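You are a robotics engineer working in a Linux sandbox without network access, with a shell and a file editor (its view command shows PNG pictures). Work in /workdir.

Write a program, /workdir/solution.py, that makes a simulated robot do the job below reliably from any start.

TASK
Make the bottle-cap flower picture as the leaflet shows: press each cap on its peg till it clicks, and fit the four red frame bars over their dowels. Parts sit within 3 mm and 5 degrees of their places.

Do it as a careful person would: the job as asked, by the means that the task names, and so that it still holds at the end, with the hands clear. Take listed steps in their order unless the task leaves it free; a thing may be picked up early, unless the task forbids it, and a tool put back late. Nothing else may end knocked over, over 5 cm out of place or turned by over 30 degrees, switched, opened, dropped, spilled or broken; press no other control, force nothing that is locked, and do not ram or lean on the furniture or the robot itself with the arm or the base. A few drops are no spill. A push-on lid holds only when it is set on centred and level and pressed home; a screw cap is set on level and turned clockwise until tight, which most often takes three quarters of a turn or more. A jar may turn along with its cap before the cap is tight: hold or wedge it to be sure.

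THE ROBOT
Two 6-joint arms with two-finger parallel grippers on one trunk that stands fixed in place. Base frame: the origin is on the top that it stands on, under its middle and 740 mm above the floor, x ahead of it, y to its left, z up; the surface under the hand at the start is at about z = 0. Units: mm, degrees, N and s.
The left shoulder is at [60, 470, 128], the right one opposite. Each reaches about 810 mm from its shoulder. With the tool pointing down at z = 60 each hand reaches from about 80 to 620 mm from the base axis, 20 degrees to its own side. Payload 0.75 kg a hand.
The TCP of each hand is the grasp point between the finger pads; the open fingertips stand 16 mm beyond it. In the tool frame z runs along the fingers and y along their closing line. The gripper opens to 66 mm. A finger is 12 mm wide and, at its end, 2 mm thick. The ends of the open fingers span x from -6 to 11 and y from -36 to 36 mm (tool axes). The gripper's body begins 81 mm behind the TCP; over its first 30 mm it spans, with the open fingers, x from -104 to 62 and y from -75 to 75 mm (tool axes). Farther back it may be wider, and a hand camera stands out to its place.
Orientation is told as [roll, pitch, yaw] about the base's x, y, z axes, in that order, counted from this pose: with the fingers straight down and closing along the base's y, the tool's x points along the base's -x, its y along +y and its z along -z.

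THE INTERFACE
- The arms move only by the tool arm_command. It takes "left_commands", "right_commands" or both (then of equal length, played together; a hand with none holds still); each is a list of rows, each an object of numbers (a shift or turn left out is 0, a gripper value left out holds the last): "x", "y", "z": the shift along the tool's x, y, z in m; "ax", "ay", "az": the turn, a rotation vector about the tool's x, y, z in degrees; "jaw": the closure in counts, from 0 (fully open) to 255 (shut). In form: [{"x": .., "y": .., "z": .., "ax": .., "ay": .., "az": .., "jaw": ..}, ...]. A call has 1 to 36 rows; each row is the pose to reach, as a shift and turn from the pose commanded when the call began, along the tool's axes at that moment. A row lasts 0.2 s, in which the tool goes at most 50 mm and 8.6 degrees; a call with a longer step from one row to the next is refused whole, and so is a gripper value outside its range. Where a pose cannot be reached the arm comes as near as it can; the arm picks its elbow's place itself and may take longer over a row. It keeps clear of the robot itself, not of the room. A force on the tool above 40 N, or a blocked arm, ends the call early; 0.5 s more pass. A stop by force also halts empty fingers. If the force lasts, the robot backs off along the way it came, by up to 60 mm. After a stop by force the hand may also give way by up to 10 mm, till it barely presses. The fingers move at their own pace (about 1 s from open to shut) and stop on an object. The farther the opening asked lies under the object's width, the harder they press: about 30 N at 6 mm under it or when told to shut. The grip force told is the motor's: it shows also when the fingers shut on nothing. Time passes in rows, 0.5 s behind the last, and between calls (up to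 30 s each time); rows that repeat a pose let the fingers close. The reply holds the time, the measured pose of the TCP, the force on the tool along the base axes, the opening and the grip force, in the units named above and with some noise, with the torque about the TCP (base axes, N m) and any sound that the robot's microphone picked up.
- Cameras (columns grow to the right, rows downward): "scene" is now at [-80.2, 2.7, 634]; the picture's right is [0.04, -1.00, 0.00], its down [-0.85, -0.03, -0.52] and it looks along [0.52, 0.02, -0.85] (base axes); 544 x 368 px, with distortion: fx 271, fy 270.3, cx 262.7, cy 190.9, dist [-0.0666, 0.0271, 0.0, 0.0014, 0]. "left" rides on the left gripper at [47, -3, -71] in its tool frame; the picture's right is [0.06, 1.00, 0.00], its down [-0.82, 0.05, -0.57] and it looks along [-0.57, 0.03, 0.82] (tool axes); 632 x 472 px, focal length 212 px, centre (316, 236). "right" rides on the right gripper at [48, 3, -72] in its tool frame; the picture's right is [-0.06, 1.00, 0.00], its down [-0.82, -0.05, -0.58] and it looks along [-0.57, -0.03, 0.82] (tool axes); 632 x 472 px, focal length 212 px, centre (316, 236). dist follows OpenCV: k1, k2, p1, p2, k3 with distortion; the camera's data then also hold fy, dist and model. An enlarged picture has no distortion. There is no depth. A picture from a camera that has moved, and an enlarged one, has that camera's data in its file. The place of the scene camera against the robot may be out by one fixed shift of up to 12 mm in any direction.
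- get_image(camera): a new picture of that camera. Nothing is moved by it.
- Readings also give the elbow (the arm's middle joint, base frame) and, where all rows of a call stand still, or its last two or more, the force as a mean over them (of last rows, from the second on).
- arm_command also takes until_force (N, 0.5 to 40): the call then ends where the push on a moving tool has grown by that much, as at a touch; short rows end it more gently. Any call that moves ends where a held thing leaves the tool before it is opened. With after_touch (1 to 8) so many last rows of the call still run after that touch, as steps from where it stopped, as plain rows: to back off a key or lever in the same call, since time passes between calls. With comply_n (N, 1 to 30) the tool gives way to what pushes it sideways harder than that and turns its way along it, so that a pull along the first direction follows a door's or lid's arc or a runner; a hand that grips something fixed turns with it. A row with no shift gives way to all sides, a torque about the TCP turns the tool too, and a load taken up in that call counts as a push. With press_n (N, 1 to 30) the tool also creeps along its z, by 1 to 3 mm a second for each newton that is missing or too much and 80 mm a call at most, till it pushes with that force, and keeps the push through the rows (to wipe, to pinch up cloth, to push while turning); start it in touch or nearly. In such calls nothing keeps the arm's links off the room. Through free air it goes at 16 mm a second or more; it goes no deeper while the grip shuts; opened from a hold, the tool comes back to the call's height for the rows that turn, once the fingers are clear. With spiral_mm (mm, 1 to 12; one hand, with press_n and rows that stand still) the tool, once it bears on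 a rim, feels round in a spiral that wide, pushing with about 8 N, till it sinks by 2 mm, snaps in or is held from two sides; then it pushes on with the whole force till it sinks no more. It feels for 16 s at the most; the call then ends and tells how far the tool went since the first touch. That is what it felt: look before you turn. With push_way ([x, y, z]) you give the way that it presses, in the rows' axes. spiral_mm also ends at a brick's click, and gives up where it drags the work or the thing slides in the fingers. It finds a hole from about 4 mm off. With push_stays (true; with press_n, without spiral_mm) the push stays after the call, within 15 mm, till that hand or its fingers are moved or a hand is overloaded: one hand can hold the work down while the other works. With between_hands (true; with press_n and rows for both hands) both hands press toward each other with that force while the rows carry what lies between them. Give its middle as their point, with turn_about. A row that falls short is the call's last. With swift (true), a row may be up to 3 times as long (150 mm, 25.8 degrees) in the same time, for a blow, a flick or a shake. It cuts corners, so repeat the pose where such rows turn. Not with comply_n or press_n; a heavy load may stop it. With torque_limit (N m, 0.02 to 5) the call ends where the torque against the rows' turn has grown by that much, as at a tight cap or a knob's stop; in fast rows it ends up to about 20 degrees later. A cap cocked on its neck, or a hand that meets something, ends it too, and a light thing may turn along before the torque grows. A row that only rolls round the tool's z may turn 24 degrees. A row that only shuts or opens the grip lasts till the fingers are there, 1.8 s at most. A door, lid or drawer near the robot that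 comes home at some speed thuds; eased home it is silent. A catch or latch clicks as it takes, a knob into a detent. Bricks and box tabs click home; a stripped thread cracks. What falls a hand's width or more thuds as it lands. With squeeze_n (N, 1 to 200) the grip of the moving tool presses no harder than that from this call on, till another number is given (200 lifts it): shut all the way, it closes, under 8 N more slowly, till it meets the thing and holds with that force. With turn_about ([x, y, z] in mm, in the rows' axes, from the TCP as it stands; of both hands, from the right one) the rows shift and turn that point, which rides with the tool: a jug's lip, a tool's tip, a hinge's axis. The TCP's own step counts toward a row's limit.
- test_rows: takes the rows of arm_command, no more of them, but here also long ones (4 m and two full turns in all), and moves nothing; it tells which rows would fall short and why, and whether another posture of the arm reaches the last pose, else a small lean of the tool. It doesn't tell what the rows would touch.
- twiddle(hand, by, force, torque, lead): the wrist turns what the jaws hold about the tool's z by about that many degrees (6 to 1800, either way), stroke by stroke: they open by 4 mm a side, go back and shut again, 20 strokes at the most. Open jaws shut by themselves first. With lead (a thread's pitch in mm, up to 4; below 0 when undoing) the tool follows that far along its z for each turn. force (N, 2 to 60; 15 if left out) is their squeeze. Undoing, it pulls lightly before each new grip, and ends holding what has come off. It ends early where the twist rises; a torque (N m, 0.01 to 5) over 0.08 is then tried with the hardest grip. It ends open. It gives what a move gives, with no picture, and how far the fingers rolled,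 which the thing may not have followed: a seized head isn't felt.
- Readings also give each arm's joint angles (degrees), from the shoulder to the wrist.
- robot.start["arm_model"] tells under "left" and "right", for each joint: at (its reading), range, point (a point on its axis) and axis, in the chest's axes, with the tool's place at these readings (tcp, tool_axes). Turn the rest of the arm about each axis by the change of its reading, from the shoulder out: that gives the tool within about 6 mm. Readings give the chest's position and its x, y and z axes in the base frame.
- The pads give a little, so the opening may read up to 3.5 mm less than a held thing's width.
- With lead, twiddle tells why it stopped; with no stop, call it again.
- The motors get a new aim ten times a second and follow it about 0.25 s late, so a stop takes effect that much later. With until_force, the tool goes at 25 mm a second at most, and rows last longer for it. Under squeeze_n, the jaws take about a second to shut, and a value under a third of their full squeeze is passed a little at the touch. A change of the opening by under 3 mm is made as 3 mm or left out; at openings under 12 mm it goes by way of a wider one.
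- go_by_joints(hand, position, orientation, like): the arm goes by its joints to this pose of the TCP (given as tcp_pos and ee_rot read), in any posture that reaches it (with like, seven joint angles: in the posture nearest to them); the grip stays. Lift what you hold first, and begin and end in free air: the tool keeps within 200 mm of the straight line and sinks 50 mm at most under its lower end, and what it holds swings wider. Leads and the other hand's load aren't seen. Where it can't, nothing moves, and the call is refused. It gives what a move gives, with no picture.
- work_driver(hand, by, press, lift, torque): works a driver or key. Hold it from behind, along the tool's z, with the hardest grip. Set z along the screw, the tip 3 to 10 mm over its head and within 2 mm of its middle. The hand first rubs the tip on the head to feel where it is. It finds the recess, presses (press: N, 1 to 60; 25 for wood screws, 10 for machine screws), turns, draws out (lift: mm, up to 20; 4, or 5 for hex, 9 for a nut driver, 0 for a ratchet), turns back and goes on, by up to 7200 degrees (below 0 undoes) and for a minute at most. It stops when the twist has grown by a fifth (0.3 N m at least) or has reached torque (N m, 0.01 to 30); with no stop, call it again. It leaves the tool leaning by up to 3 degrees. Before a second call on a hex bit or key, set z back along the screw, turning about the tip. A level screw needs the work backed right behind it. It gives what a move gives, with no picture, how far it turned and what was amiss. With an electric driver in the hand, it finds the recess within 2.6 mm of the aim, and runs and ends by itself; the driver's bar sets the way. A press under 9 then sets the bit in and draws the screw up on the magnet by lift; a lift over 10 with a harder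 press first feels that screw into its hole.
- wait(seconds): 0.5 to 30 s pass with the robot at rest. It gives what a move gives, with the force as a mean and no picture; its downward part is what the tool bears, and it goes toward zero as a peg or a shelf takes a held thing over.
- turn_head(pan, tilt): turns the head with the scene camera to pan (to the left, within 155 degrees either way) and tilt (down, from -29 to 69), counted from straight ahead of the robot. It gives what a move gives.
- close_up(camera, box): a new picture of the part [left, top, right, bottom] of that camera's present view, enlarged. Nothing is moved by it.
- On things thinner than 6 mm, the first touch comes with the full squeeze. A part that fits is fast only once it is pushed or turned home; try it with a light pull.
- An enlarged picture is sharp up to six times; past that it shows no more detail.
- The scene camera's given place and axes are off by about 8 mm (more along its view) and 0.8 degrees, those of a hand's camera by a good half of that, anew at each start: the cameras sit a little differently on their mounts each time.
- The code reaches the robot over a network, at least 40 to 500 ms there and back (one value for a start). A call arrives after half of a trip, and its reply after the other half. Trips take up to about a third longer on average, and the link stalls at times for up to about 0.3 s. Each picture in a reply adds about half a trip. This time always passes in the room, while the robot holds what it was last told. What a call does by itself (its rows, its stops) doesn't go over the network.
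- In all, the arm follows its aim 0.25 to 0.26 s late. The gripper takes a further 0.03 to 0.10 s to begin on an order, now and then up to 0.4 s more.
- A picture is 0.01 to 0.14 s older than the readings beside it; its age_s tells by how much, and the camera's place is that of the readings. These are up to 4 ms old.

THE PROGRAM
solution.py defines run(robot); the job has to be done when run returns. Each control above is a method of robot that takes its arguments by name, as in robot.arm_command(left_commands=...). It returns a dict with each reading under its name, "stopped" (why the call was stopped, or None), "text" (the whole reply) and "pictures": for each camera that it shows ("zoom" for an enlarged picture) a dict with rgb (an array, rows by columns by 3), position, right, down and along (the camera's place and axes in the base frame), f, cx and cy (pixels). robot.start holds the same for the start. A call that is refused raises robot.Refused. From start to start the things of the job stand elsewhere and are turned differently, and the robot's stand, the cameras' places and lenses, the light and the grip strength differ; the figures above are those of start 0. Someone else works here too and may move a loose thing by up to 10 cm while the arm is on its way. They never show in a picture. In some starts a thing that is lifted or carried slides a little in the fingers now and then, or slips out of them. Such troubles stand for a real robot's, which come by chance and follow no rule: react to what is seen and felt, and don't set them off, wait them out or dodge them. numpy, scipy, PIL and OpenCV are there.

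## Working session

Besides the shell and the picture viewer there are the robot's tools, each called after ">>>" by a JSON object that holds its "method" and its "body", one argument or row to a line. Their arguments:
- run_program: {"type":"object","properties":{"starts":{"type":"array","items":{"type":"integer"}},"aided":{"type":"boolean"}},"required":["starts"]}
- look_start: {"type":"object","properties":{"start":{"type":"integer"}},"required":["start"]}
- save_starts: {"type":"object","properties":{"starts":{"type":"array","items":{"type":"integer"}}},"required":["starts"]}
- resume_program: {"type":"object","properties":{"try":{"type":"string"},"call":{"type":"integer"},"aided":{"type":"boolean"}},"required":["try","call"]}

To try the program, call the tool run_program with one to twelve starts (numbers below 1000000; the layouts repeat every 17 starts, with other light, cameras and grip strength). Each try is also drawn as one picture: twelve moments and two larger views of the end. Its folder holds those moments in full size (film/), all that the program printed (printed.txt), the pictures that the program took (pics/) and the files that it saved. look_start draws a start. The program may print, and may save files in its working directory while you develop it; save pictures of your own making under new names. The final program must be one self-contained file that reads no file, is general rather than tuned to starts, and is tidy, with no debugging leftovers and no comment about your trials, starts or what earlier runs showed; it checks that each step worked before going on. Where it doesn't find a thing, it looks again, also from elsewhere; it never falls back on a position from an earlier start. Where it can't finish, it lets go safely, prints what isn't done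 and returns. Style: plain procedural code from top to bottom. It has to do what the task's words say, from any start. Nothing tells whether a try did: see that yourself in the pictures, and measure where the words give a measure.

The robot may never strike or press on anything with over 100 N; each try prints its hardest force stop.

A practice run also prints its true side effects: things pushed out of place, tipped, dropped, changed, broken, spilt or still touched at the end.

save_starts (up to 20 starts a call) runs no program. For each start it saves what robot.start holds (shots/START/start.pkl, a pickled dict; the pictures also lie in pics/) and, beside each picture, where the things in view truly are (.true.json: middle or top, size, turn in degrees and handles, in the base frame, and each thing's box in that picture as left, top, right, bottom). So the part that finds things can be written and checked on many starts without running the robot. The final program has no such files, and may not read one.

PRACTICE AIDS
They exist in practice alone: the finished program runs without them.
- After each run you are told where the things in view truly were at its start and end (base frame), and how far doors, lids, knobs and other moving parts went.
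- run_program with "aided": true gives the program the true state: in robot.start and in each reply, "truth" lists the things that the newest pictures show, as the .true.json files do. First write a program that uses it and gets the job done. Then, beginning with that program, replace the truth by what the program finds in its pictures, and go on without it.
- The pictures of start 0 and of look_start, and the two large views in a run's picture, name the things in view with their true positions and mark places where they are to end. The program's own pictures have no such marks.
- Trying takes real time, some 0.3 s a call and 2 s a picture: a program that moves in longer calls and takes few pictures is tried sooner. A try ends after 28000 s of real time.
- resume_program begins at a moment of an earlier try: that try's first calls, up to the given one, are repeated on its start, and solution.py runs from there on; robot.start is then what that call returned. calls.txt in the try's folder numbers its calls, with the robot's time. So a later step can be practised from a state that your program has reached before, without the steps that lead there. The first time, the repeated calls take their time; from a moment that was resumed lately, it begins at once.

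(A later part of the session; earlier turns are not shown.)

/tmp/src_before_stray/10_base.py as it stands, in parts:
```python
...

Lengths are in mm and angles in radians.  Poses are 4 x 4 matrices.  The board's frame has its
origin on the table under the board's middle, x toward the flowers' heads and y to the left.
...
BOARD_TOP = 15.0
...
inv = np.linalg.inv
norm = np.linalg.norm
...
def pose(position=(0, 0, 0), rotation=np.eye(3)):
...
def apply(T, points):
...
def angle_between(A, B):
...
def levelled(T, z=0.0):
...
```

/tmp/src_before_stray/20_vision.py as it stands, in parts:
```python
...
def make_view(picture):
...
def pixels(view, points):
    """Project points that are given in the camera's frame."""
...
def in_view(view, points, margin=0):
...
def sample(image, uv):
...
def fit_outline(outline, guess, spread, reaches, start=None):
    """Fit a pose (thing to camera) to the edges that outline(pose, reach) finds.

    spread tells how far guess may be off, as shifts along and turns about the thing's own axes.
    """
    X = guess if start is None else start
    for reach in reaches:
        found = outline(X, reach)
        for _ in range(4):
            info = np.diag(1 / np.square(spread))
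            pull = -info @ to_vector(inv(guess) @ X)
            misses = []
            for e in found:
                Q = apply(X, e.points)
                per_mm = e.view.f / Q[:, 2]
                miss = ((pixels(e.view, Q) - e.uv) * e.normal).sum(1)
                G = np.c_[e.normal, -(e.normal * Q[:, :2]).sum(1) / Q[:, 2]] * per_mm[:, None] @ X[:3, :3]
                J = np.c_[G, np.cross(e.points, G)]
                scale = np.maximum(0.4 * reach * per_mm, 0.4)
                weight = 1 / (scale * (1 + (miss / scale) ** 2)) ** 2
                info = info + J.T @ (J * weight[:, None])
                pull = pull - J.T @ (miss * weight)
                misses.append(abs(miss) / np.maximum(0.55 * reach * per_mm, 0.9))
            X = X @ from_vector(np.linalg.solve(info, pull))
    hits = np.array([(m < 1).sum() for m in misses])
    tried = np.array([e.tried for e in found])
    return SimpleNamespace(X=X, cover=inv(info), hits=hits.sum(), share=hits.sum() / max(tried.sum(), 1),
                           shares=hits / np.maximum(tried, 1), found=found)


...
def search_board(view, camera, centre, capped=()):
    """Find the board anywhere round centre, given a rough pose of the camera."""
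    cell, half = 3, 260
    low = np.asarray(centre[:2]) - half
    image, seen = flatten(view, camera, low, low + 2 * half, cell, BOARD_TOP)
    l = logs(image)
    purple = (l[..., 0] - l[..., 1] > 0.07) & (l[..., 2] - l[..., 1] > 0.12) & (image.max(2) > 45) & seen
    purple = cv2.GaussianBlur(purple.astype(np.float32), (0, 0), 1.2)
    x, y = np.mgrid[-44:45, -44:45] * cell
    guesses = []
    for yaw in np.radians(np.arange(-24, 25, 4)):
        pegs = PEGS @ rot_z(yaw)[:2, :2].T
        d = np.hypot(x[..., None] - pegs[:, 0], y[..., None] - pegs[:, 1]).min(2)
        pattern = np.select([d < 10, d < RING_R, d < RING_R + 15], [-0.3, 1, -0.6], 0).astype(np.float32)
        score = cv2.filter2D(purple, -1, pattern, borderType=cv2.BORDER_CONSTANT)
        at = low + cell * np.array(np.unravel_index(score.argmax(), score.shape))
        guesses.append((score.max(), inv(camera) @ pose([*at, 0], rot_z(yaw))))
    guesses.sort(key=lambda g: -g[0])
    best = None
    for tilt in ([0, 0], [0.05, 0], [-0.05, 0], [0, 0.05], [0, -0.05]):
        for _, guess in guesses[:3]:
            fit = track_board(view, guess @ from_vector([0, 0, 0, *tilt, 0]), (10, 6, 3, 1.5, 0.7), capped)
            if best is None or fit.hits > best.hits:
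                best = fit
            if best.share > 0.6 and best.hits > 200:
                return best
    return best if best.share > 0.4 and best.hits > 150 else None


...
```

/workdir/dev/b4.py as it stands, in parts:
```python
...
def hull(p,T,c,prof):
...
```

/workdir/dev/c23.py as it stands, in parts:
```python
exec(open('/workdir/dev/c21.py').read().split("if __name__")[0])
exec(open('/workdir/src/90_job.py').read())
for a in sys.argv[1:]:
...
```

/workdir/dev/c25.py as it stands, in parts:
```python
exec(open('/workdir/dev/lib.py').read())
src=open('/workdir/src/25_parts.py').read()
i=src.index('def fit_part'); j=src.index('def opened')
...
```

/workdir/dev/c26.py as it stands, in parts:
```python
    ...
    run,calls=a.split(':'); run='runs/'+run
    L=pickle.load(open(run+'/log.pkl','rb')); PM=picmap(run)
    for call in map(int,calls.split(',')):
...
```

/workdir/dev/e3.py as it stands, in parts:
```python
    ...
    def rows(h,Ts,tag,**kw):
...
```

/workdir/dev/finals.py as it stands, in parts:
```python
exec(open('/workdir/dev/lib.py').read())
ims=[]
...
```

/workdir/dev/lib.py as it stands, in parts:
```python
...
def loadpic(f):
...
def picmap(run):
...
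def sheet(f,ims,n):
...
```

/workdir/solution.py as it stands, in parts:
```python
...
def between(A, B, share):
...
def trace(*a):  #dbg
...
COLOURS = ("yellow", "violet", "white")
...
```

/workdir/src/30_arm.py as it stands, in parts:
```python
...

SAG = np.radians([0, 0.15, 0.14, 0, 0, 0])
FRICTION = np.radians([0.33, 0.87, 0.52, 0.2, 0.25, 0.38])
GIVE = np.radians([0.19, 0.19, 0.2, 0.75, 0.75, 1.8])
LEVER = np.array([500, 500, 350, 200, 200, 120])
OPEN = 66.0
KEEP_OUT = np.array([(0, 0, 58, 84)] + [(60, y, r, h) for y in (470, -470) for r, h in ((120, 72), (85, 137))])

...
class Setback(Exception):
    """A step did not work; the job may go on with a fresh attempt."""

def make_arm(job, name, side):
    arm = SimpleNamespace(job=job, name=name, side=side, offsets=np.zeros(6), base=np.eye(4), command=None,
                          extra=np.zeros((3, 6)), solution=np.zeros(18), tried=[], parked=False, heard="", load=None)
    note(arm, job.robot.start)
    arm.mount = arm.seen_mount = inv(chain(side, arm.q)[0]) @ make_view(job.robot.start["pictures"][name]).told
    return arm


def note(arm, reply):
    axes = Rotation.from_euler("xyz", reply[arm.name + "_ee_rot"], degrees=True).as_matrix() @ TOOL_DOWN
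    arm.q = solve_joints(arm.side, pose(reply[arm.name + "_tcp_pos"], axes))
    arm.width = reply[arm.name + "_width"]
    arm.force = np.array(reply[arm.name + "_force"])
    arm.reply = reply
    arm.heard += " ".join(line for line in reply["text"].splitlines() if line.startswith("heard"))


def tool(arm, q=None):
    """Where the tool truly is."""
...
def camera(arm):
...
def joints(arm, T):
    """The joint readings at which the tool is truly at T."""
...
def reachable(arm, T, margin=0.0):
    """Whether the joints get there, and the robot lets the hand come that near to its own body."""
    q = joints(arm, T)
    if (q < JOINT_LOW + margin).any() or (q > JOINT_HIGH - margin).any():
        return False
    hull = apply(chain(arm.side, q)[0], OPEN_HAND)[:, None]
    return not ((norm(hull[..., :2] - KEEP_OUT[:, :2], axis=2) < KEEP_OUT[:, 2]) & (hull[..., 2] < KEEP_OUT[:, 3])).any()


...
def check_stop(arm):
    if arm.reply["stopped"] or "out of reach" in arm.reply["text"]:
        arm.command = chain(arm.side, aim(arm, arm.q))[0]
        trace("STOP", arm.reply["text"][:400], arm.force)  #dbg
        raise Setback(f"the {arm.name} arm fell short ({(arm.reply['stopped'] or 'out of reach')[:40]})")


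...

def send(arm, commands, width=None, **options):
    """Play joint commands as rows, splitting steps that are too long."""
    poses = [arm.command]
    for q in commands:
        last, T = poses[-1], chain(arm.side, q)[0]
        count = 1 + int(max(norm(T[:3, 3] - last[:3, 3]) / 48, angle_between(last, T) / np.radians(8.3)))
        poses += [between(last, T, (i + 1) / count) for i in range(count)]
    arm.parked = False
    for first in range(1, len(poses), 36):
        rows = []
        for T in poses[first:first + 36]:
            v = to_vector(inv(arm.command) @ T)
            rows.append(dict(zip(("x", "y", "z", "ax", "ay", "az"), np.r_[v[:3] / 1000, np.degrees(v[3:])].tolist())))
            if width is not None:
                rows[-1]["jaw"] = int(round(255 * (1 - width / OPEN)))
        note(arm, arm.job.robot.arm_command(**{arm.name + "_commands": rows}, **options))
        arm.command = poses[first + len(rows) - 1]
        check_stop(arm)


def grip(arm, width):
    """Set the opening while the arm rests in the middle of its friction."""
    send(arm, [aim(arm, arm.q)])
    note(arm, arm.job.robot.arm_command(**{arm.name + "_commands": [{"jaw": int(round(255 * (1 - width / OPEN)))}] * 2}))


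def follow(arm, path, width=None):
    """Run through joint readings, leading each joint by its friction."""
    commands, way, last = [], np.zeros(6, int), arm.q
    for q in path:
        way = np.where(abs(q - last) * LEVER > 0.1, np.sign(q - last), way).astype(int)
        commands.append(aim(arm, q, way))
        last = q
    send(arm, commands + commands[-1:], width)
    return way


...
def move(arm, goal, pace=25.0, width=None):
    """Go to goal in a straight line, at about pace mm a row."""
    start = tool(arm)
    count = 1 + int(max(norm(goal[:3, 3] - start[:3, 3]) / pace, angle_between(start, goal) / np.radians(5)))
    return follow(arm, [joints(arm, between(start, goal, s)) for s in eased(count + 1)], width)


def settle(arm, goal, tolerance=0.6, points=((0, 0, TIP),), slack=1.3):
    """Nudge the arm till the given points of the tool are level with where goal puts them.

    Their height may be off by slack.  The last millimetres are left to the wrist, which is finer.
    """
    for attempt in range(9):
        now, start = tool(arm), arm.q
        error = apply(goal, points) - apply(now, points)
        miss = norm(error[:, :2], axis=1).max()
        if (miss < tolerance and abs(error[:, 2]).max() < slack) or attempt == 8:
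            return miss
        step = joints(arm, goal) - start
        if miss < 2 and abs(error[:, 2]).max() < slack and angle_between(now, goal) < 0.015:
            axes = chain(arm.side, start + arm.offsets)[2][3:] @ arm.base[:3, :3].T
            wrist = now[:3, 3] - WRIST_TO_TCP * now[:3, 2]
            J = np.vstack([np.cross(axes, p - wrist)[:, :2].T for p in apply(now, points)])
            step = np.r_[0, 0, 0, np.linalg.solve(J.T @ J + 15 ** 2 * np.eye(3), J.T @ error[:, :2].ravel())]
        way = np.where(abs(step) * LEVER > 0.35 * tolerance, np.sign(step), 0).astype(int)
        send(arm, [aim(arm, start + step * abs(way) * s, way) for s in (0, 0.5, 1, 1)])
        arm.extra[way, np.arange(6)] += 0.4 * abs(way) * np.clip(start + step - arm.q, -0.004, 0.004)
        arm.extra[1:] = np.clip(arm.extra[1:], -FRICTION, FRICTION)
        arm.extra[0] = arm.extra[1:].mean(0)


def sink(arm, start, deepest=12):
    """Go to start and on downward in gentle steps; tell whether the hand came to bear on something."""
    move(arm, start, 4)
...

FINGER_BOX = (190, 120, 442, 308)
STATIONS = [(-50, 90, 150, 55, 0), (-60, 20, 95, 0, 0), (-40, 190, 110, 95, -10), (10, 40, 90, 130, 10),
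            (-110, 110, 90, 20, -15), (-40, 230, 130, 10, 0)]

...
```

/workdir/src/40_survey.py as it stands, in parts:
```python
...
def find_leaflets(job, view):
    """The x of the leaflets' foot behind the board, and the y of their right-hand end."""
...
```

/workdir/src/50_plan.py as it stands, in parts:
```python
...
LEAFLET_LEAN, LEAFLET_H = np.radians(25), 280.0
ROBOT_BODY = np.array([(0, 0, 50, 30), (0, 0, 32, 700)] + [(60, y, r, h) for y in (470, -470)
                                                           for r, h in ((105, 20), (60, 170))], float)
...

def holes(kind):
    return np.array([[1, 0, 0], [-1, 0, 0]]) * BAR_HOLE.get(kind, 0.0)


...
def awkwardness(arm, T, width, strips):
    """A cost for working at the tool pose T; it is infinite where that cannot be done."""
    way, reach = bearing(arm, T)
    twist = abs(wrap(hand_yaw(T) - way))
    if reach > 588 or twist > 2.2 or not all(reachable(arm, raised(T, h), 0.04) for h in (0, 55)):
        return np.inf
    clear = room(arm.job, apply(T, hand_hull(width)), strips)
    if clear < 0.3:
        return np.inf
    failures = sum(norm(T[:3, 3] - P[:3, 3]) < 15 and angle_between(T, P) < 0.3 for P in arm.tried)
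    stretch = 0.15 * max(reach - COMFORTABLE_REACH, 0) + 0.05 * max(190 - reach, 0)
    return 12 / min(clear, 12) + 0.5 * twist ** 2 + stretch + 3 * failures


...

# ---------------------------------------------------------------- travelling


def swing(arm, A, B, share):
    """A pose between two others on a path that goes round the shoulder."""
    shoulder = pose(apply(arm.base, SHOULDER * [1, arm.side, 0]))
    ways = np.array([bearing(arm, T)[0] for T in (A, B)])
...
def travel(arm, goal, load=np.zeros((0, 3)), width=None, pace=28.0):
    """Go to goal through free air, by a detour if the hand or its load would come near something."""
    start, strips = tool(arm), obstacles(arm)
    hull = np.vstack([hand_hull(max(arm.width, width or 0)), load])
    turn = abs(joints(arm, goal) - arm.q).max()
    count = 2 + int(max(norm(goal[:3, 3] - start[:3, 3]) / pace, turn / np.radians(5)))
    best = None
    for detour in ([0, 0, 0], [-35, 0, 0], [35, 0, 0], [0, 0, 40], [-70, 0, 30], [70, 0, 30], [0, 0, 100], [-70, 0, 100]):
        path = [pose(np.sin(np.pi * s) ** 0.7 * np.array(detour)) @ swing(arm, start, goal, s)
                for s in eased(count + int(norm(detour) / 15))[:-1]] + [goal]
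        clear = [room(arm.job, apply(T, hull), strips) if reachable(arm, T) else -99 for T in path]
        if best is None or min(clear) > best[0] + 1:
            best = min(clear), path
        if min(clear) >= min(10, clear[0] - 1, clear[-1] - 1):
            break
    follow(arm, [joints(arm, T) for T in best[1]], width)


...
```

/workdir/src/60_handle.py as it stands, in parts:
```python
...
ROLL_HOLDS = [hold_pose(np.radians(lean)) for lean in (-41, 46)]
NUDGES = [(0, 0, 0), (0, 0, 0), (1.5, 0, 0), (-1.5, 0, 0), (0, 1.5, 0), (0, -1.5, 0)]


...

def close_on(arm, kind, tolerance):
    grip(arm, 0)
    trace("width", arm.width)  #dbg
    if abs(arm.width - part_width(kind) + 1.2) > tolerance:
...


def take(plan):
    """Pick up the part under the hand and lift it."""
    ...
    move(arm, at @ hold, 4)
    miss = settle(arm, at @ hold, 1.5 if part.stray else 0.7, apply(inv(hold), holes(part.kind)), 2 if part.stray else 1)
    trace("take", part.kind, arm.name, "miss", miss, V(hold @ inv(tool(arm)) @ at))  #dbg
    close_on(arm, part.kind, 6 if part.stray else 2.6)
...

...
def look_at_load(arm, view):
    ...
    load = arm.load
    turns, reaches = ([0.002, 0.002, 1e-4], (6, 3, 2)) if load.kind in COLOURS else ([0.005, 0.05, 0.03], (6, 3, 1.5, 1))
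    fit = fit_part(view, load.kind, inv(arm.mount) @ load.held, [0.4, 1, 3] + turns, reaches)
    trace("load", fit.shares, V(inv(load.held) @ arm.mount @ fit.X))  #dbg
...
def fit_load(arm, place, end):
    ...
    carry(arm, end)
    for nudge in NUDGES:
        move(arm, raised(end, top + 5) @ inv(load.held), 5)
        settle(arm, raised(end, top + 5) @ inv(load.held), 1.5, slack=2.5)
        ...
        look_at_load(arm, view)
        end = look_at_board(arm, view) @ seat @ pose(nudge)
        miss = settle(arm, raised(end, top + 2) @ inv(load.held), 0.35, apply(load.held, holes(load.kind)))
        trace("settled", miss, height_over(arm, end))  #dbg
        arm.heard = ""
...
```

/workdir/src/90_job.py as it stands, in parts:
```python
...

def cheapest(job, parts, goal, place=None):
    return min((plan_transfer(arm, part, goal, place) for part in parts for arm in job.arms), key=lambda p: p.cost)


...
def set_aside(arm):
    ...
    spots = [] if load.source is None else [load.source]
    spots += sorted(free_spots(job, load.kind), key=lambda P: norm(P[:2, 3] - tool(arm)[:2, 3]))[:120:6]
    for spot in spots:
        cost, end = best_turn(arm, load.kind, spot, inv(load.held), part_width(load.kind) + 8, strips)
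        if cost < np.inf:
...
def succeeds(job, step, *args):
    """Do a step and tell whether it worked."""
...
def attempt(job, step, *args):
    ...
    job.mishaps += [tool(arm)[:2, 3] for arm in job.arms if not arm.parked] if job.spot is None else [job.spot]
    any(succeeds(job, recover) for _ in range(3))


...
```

```bash
cd /workdir && python dev/bars2.py short '026_*' '022_*' | awk '{for(i=1;i<=NF;i++) {if($i=="seat") s=i; if($i=="hold") h=i; if($i=="n") n=i}; k=$4" "$(h+2); c[k]++; x[k]+=$(s+1); xx[k]+=$(s+1)^2; y[k]+=$(s+2); t[k]+=$(n+1)} END {for(k in c) printf "%s n=%d x=%.2f sd=%.2f y=%.2f tries %.2f\n",k,c[k],x[k]/c[k],sqrt(xx[k]/c[k]-(x[k]/c[k])^2),y[k]/c[k],t[k]/c[k]}'; echo long; python dev/bars2.py long '026_*' '022_*' '021_*' | awk '{for(i=1;i<=NF;i++) {if($i=="seat") s=i; if($i=="hold") h=i; if($i=="n") n=i}; k=$4" "$(h+2); c[k]++; x[k]+=$(s+1); xx[k]+=$(s+1)^2; y[k]+=$(s+2); t[k]+=$(n+1)} END {for(k in c) printf "%s n=%d x=%.2f sd=%.2f y=%.2f tries %.2f\n",k,c[k],x[k]/c[k],sqrt(xx[k]/c[k]-(x[k]/c[k])^2),y[k]/c[k],t[k]/c[k]}'; python dev/snaps2.py '026_*' | tail -9; awk -F'[][]' '$2>=513 && $2<=589' runs/026_start34/trace.txt | cut -c1-110 | grep -v "board\|load"
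```

```text
r 0 n=24 x=0.06 sd=0.43 y=0.06 tries 1.04
l -23 n=1 x=-0.10 sd=0.00 y=0.40 tries 1.00
l 9 n=1 x=-0.20 sd=0.00 y=0.30 tries 1.00
l 0 n=24 x=0.09 sd=0.34 y=-0.02 tries 1.04
long
r 0 n=10 x=-0.60 sd=0.71 y=-0.02 tries 1.40
l 29 n=1 x=-1.20 sd=0.00 y=-0.90 tries 1.00
r 19 n=16 x=-1.03 sd=0.66 y=-0.18 tries 2.56
r 29 n=1 x=-0.20 sd=0.00 y=-0.20 tries 1.00
l 9 n=1 x=-0.80 sd=0.00 y=-0.10 tries 1.00
l 0 n=23 x=-0.29 sd=0.74 y=0.00 tries 1.04
l 19 n=2 x=-0.80 sd=0.20 y=0.00 tries 1.00
167 cols: lean share loadz table-at takez npress lastN z0 zend force tries snap
[[-23.99   0.32  -2.63  -3.6   -1.2    1.     8.    -1.21  -1.53   6.5    1.     1.  ]
 [-11.99   0.48  -1.67  -2.88  -0.98   1.     8.    -0.41  -1.26   9.3    1.     1.  ]
 [ -0.01   0.61  -0.76  -1.56  -0.82   1.     8.     0.11  -0.42  10.3    1.     1.  ]
 [ -0.01   0.83  -0.14  -0.03  -0.14   2.    12.     1.12   0.22  12.2    1.     1.  ]
 [ 29.99   1.     0.38   1.12   0.69   2.    12.     1.7    0.86  14.3    1.     1.  ]
 [ 36.79   1.     0.92   2.15   0.98   2.    12.     2.17   1.45  15.     1.     1.  ]
 [ 39.99   1.     1.38   4.17   1.47   3.    15.     3.27   2.31  15.4    2.     1.  ]]
(array([ 8., 12., 15.]), array([ 24, 140,   3])) (array([1., 2.]), array([166,   1]))
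[513] PLAN long None 5.14 5.14
[513]  plan right False [327.16 -275.54 0.0 0.0 0.0 -1.4] [-2.65 0.0 21.27 0.0 160.01 0.0] [456.18 -10.61 15.0
[515] locate long [1.0 1.0 0.88] [-1.87 0.32 -0.46 0.0 0.13 0.07]
[519] locate long [1.0 1.0 1.0] [-1.4 -0.14 0.7 -0.0 -0.03 -0.06]
[521] table True 0.41 0.24 [-2.2 -0.7 10.2]
[521] locate long [1.0 1.0 0.92] [-0.07 0.02 -0.11 -0.0 -0.0 -0.01]
[528] take long right miss 0.67 [-0.18 -0.33 -0.09 -0.1 0.02 -0.16]
[530] width 16.8
[542] settled 1.08 15.29
[543]   lower 12.0 [110.7 -0.3 14.13] [3.3 2.6 8.3]
[544]   lower 10.0 [111.08 -0.42 14.38] [3.7 3.0 9.0]
[545]   wiggle [112.14 -1.32 15.05] [-2.9 -1.6 4.0]
[555] settled 0.22 14.38
[556]   lower 12.0 [110.74 -0.62 14.47] [-3.2 -2.3 3.9]
[557]   lower 10.0 [111.55 -1.42 15.05] [1.1 1.3 8.0]
[558]   wiggle [112.73 -1.12 15.14] [-5.1 -4.3 3.7]
[568] settled 0.78 15.84
[569]   lower 12.0 [110.73 0.36 16.57] [-6.7 -6.0 5.1]
[570]   wiggle [113.07 -2.68 16.89] [-2.2 -4.2 7.4]
[580] settled 2.02 14.46
[581]   lower 12.0 [109.54 0.42 10.0] [0.0 -0.8 1.6]
[582]   lower 10.0 [109.35 0.16 6.71] [-7.2 -6.0 -0.1]
[583]   lower 7.0 [109.54 0.25 3.77] [9.9 8.8 -1.6]
[584]   lower 0 [109.35 0.34 0.06] [-0.1 -1.2 6.8]
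[585]   bar 0.15 [-1.5 -2.0 12.9] 
[589] PLAN long None 2.29 2.29
[589]  plan left False [384.49 200.46 0.0 0.0 0.0 -1.58] [3.0 0.0 19.5 0.0 180.01 0.0] [244.55 -9.0 15.0 -0.0 
```

```bash
cd /workdir && cat > dev/c27.py <<'EOF'
exec(open('/workdir/dev/lib.py').read())
ims={}
for run in sorted(glob.glob('runs/02[126]_*')+glob.glob('runs/01[34]_*')):
    lay=int(run.split('start')[1])%17
    PM=picmap(run); L=pickle.load(open(run+'/log.pkl','rb')); B,eye=[e for e in L if e[0]=='calib'][0][-2:]
    job=SimpleNamespace(board=B,eye=eye); v=make_view(loadpic(PM[6])); x0,y0=find_leaflets(job,v)
    best=None
    s,t=np.meshgrid(np.arange(105,0,-1.0),np.arange(330,10,-1.0),indexing='ij')
    P=np.stack([x0+s*np.sin(LEAFLET_LEAN),y0+t,s*np.cos(LEAFLET_LEAN)],-1)
    for n in (4,5,6):
        if n not in PM: continue
        w=make_view(loadpic(PM[n])); Q=apply(inv(eye),P); c=in_view(w,Q).mean()+w.f*1e-5
        if best is None or c>best[0]: best=(c,sample(w.image,pixels(w,Q)))
    im=np.ascontiguousarray(np.clip(best[1],0,255).astype(np.uint8)); cv2.putText(im,str(lay),(2,14),0,0.5,(255,0,0),2); ims[lay]=im
print(sorted(ims)); sheet('v/b.png',[ims[k] for k in sorted(ims)],4)
EOF
python dev/c27.py; grep -h " take " runs/02[1-6]_*/trace.txt | awk '{print $6}' | sort -n | tail -8 | tr '\n' ' '; echo; grep -h " settled " runs/02[1256]_*/trace.txt | awk '{print $3}' | sort -n | tail -8 | tr '\n' ' '; python -c "import pyflakes" 2>&1 | tail -1
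```

```text
[0, 1, 2, 3, 4, 5, 6, 7, 8, 9, 10, 11, 12, 13, 14, 15, 16]
1.6 1.62 1.65 1.7 1.71 1.92 2.0 2.21 
2.23 2.37 2.39 2.48 2.54 2.58 2.6 3.41 ModuleNotFoundError: No module named 'pyflakes'
```

View /workdir/v/b.png

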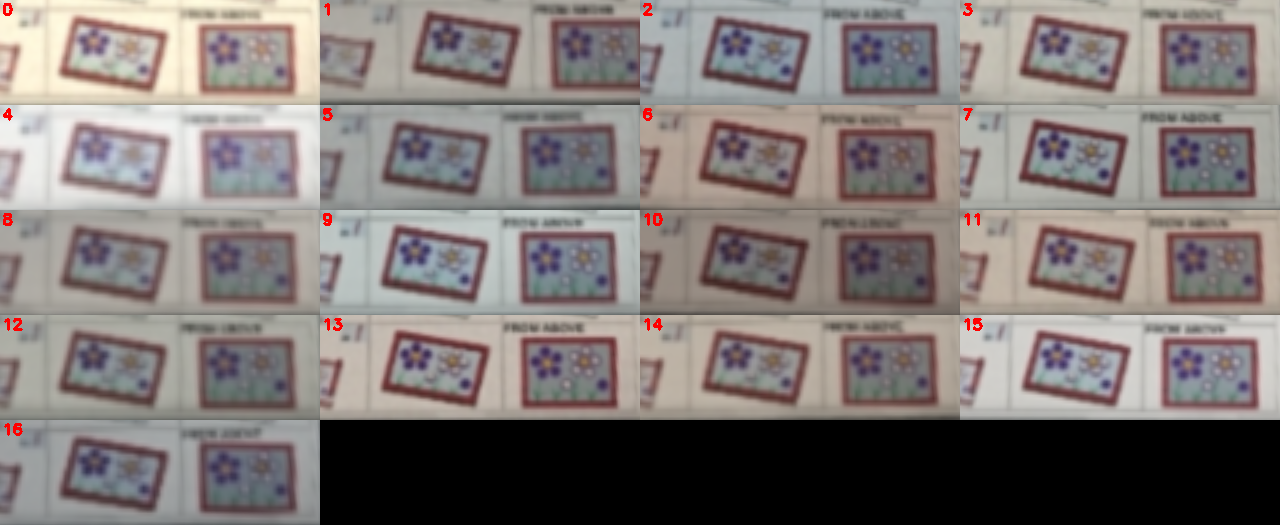

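```bash
cd /workdir && cp -r src src_bak_026 && python - <<'EOF'
def sub(f,a,b):
    s=open(f).read(); assert s.count(a)==1,(f,a,s.count(a)); open(f,'w').write(s.replace(a,b))
f='src/30_arm.py'
sub(f,'''        if (miss < tolerance and abs(error[:, 2]).max() < slack) or attempt == 8:
            return miss
''','''        if (miss < tolerance and abs(error[:, 2]).max() < slack) or attempt == 8:
            break
''')
sub(f,'''        arm.extra[0] = arm.extra[1:].mean(0)
''','''        arm.extra[0] = arm.extra[1:].mean(0)
    arm.miss = miss  #dbg
    if miss > 6:
        raise Setback(f"the {arm.name} hand does not get to its mark")
''')
sub(f,'''({(arm.reply['stopped'] or 'out of reach')[:40]})")''','''({arm.reply['stopped'] or 'out of reach'})")''')
sub(f,'''    return not ((norm(hull[..., :2] - KEEP_OUT[:, :2], axis=2) < KEEP_OUT[:, 2]) & (hull[..., 2] < KEEP_OUT[:, 3])).any()
''','''    inside = norm(hull[..., :2] - KEEP_OUT[:, :2], axis=2) < KEEP_OUT[:, 2]
    return not (inside & (hull[..., 2] < KEEP_OUT[:, 3])).any()
''')
sub(f,'''                rows[-1]["jaw"] = int(round(255 * (1 - width / OPEN)))
''','''                rows[-1]["jaw"] = jaw_counts(width)
''')
sub(f,'''[{"jaw": int(round(255 * (1 - width / OPEN)))}] * 2}))''','''[{"jaw": jaw_counts(width)}] * 2}))''')
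sub(f,'''def send(arm, commands''','''def jaw_counts(width):
    return int(round(255 * (1 - min(width / OPEN, 1))))


def send(arm, commands''')
sub(f,'''SAG = np.radians([0, 0.15, 0.14, 0, 0, 0])
FRICTION = np.radians([0.33, 0.87, 0.52, 0.2, 0.25, 0.38])
GIVE = np.radians([0.19, 0.19, 0.2, 0.75, 0.75, 1.8])
LEVER = np.array([500, 500, 350, 200, 200, 120])
OPEN = 66.0
KEEP_OUT''','''# For each joint: how far it yields to a N m of the arm's weight and of a push, how far it trails
# by friction, and about how far the tool is from it.
SAG = np.radians([0, 0.15, 0.14, 0, 0, 0])
GIVE = np.radians([0.19, 0.19, 0.2, 0.75, 0.75, 1.8])
FRICTION = np.radians([0.33, 0.87, 0.52, 0.2, 0.25, 0.38])
LEVER = np.array([500, 500, 350, 200, 200, 120])
OPEN = 66.0
# Upright cylinders (x, y, radius, height) that the robot keeps its hands out of.
KEEP_OUT''')
sub(f,'''FINGER_BOX = (190, 120, 442, 308)
STATIONS''','''FINGER_BOX = (190, 120, 442, 308)
# The left hand's viewpoints in the board's frame: x, y, z, and yaw and lean in degrees.
STATIONS''')
sub(f,'''def note(arm, reply):
''','''def note(arm, reply):
    """Take over the arm's readings from a reply."""
''')
sub(f,'''def make_arm(job, name, side):
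''','''def make_arm(job, name, side):
    """An arm's state; side is 1 for the left one and -1 for the right one."""
''')
f='src/60_handle.py'
sub(f,'''NUDGES = [(0, 0, 0), (0, 0, 0), (1.5, 0, 0), (-1.5, 0, 0), (0, 1.5, 0), (0, -1.5, 0)]
''','''NUDGES = [(0, 0), (-1.2, 0), (0, 0), (1.5, 0), (0, 1.5), (0, -1.5)]
# The soft arm creeps ahead as a long bar comes to bear on its dowels, so it is aimed a little short.
AIM_SHORT = {"long": 0.6}
''')
sub(f,'''    for nudge in NUDGES:
''','''    for along, across in NUDGES:
''')
sub(f,'''@ seat @ pose(nudge)
        miss = settle(''','''@ seat @ pose([along - AIM_SHORT.get(load.kind, 0), across, 0])
        settle(''')
sub(f,'''trace("settled", miss,''','''trace("settled", arm.miss,''')
sub(f,'''    miss = settle(arm, at @ hold, 1.5 if part.stray else 0.7, apply(inv(hold), holes(part.kind)), 2 if part.stray else 1)
''','''    tolerance, slack = (1.5, 2) if part.stray else (0.7, 1)
    settle(arm, at @ hold, tolerance, apply(inv(hold), holes(part.kind)), slack)
''')
sub(f,'''"miss", miss,''','''"miss", arm.miss,''')
sub(f,'''    turns, reaches = ([0.002, 0.002, 1e-4], (6, 3, 2)) if load.kind in COLOURS else ([0.005, 0.05, 0.03], (6, 3, 1.5, 1))
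''','''    if load.kind in COLOURS:
        turns, reaches = [0.002, 0.002, 1e-4], (6, 3, 2)
    else:
        turns, reaches = [0.005, 0.05, 0.03], (6, 3, 1.5, 1)
''')
sub(f,'''def close_on(arm, kind, tolerance):
''','''def close_on(arm, kind, tolerance):
    """Shut the fingers and check that they hold something as wide as such a part."""
''')
f='src/90_job.py'
sub(f,'''[:120:6]
    for spot in spots:''','''[:120:6]
    spots = spots or [levelled(tool(arm) @ load.held, BOARD_TOP + 3)]
    for spot in spots:''')
f='src/50_plan.py'
sub(f,'''ROBOT_BODY = np''','''# The trunk and the shoulders as upright cylinders: x, y, radius and height.
ROBOT_BODY = np''')
sub(f,'''    failures = sum(norm(T[:3, 3] - P[:3, 3]) < 15 and angle_between(T, P) < 0.3 for P in arm.tried)
''','''    repeats = sum(norm(T[:3, 3] - P[:3, 3]) < 15 and angle_between(T, P) < 0.3 for P in arm.tried)
''')
sub(f,'''+ stretch + 3 * failures''','''+ stretch + 3 * repeats''')
sub(f,'''    for detour in ([0, 0, 0], [-35, 0, 0], [35, 0, 0], [0, 0, 40], [-70, 0, 30], [70, 0, 30], [0, 0, 100], [-70, 0, 100]):
        path = [pose(np.sin(np.pi * s) ** 0.7 * np.array(detour)) @ swing(arm, start, goal, s)
''','''    for detour in DETOURS:
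        path = [pose(np.sin(np.pi * s) ** 0.7 * detour) @ swing(arm, start, goal, s)
''')
sub(f,'''# ---------------------------------------------------------------- travelling

''','''# ---------------------------------------------------------------- travelling

DETOURS = np.array([(ahead, 0, up) for ahead, up in
                    ((0, 0), (-35, 0), (35, 0), (0, 40), (-70, 30), (70, 30), (0, 100), (-70, 100))])

''')
sub(f,'''def holes(kind):
''','''def holes(kind):
    """Where a bar's two holes are in its own frame; for a cap both are its middle."""
''')
f='src/10_base.py'
sub(f,'''Lengths are in mm''','''The scene camera finds the board and the loose parts.  Each hand is then calibrated against the
board's print.  Part by part, a hand takes it under its own camera, lines it up with the board and
presses it on; after a setback the hands are cleared and the table is looked over afresh.

Lengths are in mm''')
EOF
cat > final.sh <<'EOF'
#!/bin/bash
cd /workdir
cat $(ls src/[0-9]*.py | grep -v 15_debug) | grep -v '#dbg$' > solution.py
python3 -m py_compile solution.py
EOF
chmod +x final.sh; ./final.sh; cat > dev/lint.py <<'EOF'
import ast,re,builtins
s=open('/workdir/solution.py').read(); t=ast.parse(s); L=s.split('\n')
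print(len(L),'lines; long:',[(i+1,len(l)) for i,l in enumerate(L) if len(l)>120])
print('blank runs',[s[:m.start()].count('\n')+1 for m in re.finditer(r'\n{4,}',s)])
top=set()
for n in t.body:
    if isinstance(n,(ast.FunctionDef,ast.ClassDef)):
        top.add(n.name)
        if L[n.lineno-2].strip() or L[n.lineno-3].strip(): print('spacing',n.name)
    elif isinstance(n,ast.Assign): top|={x.id for tg in n.targets for x in ast.walk(tg) if isinstance(x,ast.Name)}
    elif isinstance(n,(ast.Import,ast.ImportFrom)): top|={a.asname or a.name for a in n.names}
loads={x.id for x in ast.walk(t) if isinstance(x,ast.Name) and isinstance(x.ctx,ast.Load)}
print('unused top',top-loads)
for n in t.body:
    if isinstance(n,ast.FunctionDef):
        st={x.id for x in ast.walk(n) if isinstance(x,ast.Name) and isinstance(x.ctx,ast.Store)}|{a.arg for x in ast.walk(n) if isinstance(x,ast.arguments) for a in x.args+([x.vararg] if x.vararg else [])+([x.kwarg] if x.kwarg else [])}|{x.name for x in ast.walk(n) if isinstance(x,(ast.FunctionDef,ast.ExceptHandler)) and x is not n and x.name}
        ld={x.id for x in ast.walk(n) if isinstance(x,ast.Name) and isinstance(x.ctx,ast.Load)}
        if st-ld-{'_'}: print('unused local',n.name,st-ld-{'_'})
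        if ld-st-top-set(dir(builtins)): print('UNDEFINED',n.name,ld-st-top-set(dir(builtins)))
        if st&top: print('shadows',n.name,st&top)
attrs={x.attr for x in ast.walk(t) if isinstance(x,ast.Attribute) and isinstance(x.ctx,ast.Load)}
kw={k.arg for x in ast.walk(t) if isinstance(x,ast.Call) and getattr(x.func,'id','')=='SimpleNamespace' for k in x.keywords}|{x.attr for x in ast.walk(t) if isinstance(x,ast.Attribute) and isinstance(x.ctx,ast.Store)}
print('unused attrs',kw-attrs)
EOF
python dev/lint.py; grep -n "options\|def follow\|return way\|= follow\|= move" solution.py
```

```text
1691 lines; long: []
blank runs []
unused top set()
shadows flatten {'camera'}
shadows board_marks {'run'}
shadows search_board {'camera'}
shadows fit_part {'holes'}
shadows explain_bars {'run'}
shadows guess_parts {'camera'}
shadows find_parts {'camera'}
shadows settle {'attempt'}
shadows gaps {'run'}
shadows plan_transfer {'take'}
unused attrs {'cover', 'found'}
689:def send(arm, commands, width=None, **options):
704:        note(arm, arm.job.robot.arm_command(**{arm.name + "_commands": rows}, **options))
715:def follow(arm, path, width=None):
723:    return way
1116:    options = [where @ pose(rotation=rot_z(turn)) for turn in turns]
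1117:    return min(((awkwardness(arm, P @ hold, width, strips), P) for P in options), key=lambda o: o[0])
```

```bash
cd /workdir && python - <<'EOF'
import re
def sub(f,a,b):
    s=open(f).read(); assert s.count(a)==1,(f,a,s.count(a)); open(f,'w').write(s.replace(a,b))
def rename(f,fn,a,b):
    s=open(f).read(); i=s.index('def '+fn+'('); m=re.search(r'\n\n\n|\Z',s[i:]); j=i+m.start()
    body=s[i:j]; parts=re.split(r'(""".*?""")',body,flags=re.S)
    body=''.join(p if p.startswith('"""') else re.sub(r'(?<![\w."])'+a+r'(?![\w("])',b,p) for p in parts)
    open(f,'w').write(s[:i]+body+s[j:])
for f,fn in (('20_vision','flatten'),('20_vision','search_board'),('25_parts','guess_parts'),('25_parts','find_parts')): rename('src/%s.py'%f,fn,'camera','eye')
rename('src/20_vision.py','board_marks','run','along')
rename('src/25_parts.py','explain_bars','run','along')
rename('src/50_plan.py','gaps','run','span')
rename('src/25_parts.py','fit_part','holes','bores')
rename('src/30_arm.py','settle','attempt','count')
rename('src/50_plan.py','plan_transfer','take','pick')
sub('src/20_vision.py','given a rough pose of the camera."""','given a rough pose eye of the camera."""')
sub('src/30_arm.py','def send(arm, commands, width=None, **options):','def send(arm, commands, width=None):')
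sub('src/30_arm.py',': rows}, **options))',': rows}))')
sub('src/30_arm.py','''    send(arm, commands + commands[-1:], width)
    return way
''','''    send(arm, commands + commands[-1:], width)
''')
sub('src/30_arm.py','    return follow(arm, [joints(arm, between(start','    follow(arm, [joints(arm, between(start')
sub('src/20_vision.py','''    return SimpleNamespace(X=X, cover=inv(info), hits=hits.sum(), share=hits.sum() / max(tried.sum(), 1),
                           shares=hits / np.maximum(tried, 1), found=found)
''','''    return SimpleNamespace(X=X, hits=hits.sum(), share=hits.sum() / max(tried.sum(), 1),
                           found=found,  #dbg
                           shares=hits / np.maximum(tried, 1))
''')
sub('src/20_vision.py','''    spread tells how far guess may be off, as shifts along and turns about the thing's own axes.
''','''    spread tells how far guess may be off, as shifts along and turns about the thing's own axes.
    Returns the pose X, how many edge points agree with it, and their share, in all and line by line.
''')
EOF
./final.sh; python dev/lint.py; diff <(cat src_bak_026/2[05]*.py src_bak_026/50*.py) <(cat src/2[05]*.py src/50*.py) | grep '^>' | cut -c1-130 | head -50; sed -n '/^def run/,$p' solution.py
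```

```text
1691 lines; long: []
blank runs []
unused top {'run'}
unused attrs set()
>     Returns the pose X, how many edge points agree with it, and their share, in all and line by line.
>     return SimpleNamespace(X=X, hits=hits.sum(), share=hits.sum() / max(tried.sum(), 1),
>                            found=found,  #dbg
>                            shares=hits / np.maximum(tried, 1))
> def flatten(view, eye, low, high, cell, z):
>     Q = apply(inv(eye), np.stack([x, y, 0 * x + z], -1))
>     along = np.tile(np.linspace(-0.98, 0.98, 60), 4)[:, None] * np.cross(UP, sides)
>     rim = (sides + along) * np.r_[BOARD_HALF, 0] + BOARD_TOP * UP
> def search_board(view, eye, centre, capped=()):
>     """Find the board anywhere round centre, given a rough pose eye of the camera."""
>     image, seen = flatten(view, eye, low, low + 2 * half, cell, BOARD_TOP)
>         guesses.append((score.max(), inv(eye) @ pose([*at, 0], rot_z(yaw))))
>         sides, ends, bores = bar_outline(kind, eye)
>                 find_edges(view, X, *bores, min(reach, 3), hole)]
>         along = (strip - middle) @ way
>             lack = length + 6 - np.ptp(along)
>                 bars += [(kind, middle + way * ((along.max() + along.min()) / 2 + shift), way) for shift in shifts]
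> def guess_parts(job, view, eye, z, allowed):
>     image, seen = flatten(view, eye, TABLE_LOW, TABLE_HIGH, CELL, z + CAP_H / 2)
>             guesses += explain_caps(colour, blob, eye[:3, 3]) if colour in COLOURS else explain_bars(blob)
> def find_parts(job, view, eye):
>     for guess in guess_parts(job, view, eye, 0, lambda x, y: on_table(job, x, y)):
>         fit = fit_part(view, kind, inv(eye) @ guess.pose, spread, (6, 3, 2))
>             found.append((loose_part(kind, levelled(eye @ fit.X)), fit.share))
> # The trunk and the shoulders as upright cylinders: x, y, radius and height.
>     span = strips[:, 2:4] - strips[:, :2]
>     share = np.clip((offset * span).sum(2) / ((span ** 2).sum(1) + 1e-9), 0, 1)
>     return norm(offset - share[..., None] * span, axis=2) - strips[:, 4]
>     """Where a bar's two holes are in its own frame; for a cap both are its middle."""
>     repeats = sum(norm(T[:3, 3] - P[:3, 3]) < 15 and angle_between(T, P) < 0.3 for P in arm.tried)
>     return 12 / min(clear, 12) + 0.5 * twist ** 2 + stretch + 3 * repeats
>             pick, start = best_turn(arm, part.kind, part.pose, hold, width + 12, around_part)
>             if cost + pick + put < best.cost:
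>                 best = SimpleNamespace(cost=cost + pick + put, arm=arm, part=part, hold=hold, start=start, end=end)
> DETOURS = np.array([(ahead, 0, up) for ahead, up in
>                     ((0, 0), (-35, 0), (35, 0), (0, 40), (-70, 30), (70, 30), (0, 100), (-70, 100))])
> 
>     for detour in DETOURS:
>         path = [pose(np.sin(np.pi * s) ** 0.7 * detour) @ swing(arm, start, goal, s)
def run(robot):
    job = SimpleNamespace(robot=robot, places=leaflet_places(), capped=[], leaflets=None, mishaps=[], doubts=[])
    job.arms = [make_arm(job, "left", 1), make_arm(job, "right", -1)]
    if not any(succeeds(job, prepare) for _ in range(3)):
        print("Not done: no part was fitted.")
        return
    for _ in range(3):
        for place in job.places:
            for _ in range(5):
                strays = [p for p in job.parts if (p.stray or p.upturned) and failures(job, p) < 4]
                if strays and not place.filled:
                    attempt(job, fetch, strays[0])
                if not place.filled:
                    attempt(job, fill, place)
        attempt(job, check_picture)
        if all(place.filled for place in job.places):
            break
    for place in job.places:
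        if not place.filled:
            print(f"Not done: {name_of(place)}.")
    for place in job.doubts:
        print(f"In doubt: {name_of(place)}.")
    if all(place.filled for place in job.places) and not job.doubts:
        print("The picture is finished.")
```

```bash
cd /workdir && python - <<'EOF'
def sub(f,a,b):
    s=open(f).read(); assert s.count(a)==1,(f,a,s.count(a)); open(f,'w').write(s.replace(a,b))
sub('src/90_job.py','''    any(succeeds(job, recover) for _ in range(3))
''','''    for _ in range(3):
        if succeeds(job, recover):
            return
''')
sub('src/90_job.py','''def cheapest(job, parts, goal, place=None):
''','''def cheapest(job, parts, goal, place=None):
    """The best plan for bringing any of these parts to goal with either arm."""
''')
EOF
./final.sh; python dev/lint.py; md5sum solution.py; python -c "
for l,b in zip([9,11,12,14,16,15,3,7,13,5,10,0],[1000,5000,20000,77000,123000,250000,333000,480000,555000,690000,810000,940000]): print(b+(l-b)%17,end=', ')"
```

```text
1694 lines; long: []
blank runs []
unused top {'run'}
unused attrs set()
59abecc9b21ccce6df48a7c3d6f40752  solution.py
1012, 5009, 20004, 77007, 123011, 250000, 333016, 480002, 555012, 690001, 810009, 940015, 
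```

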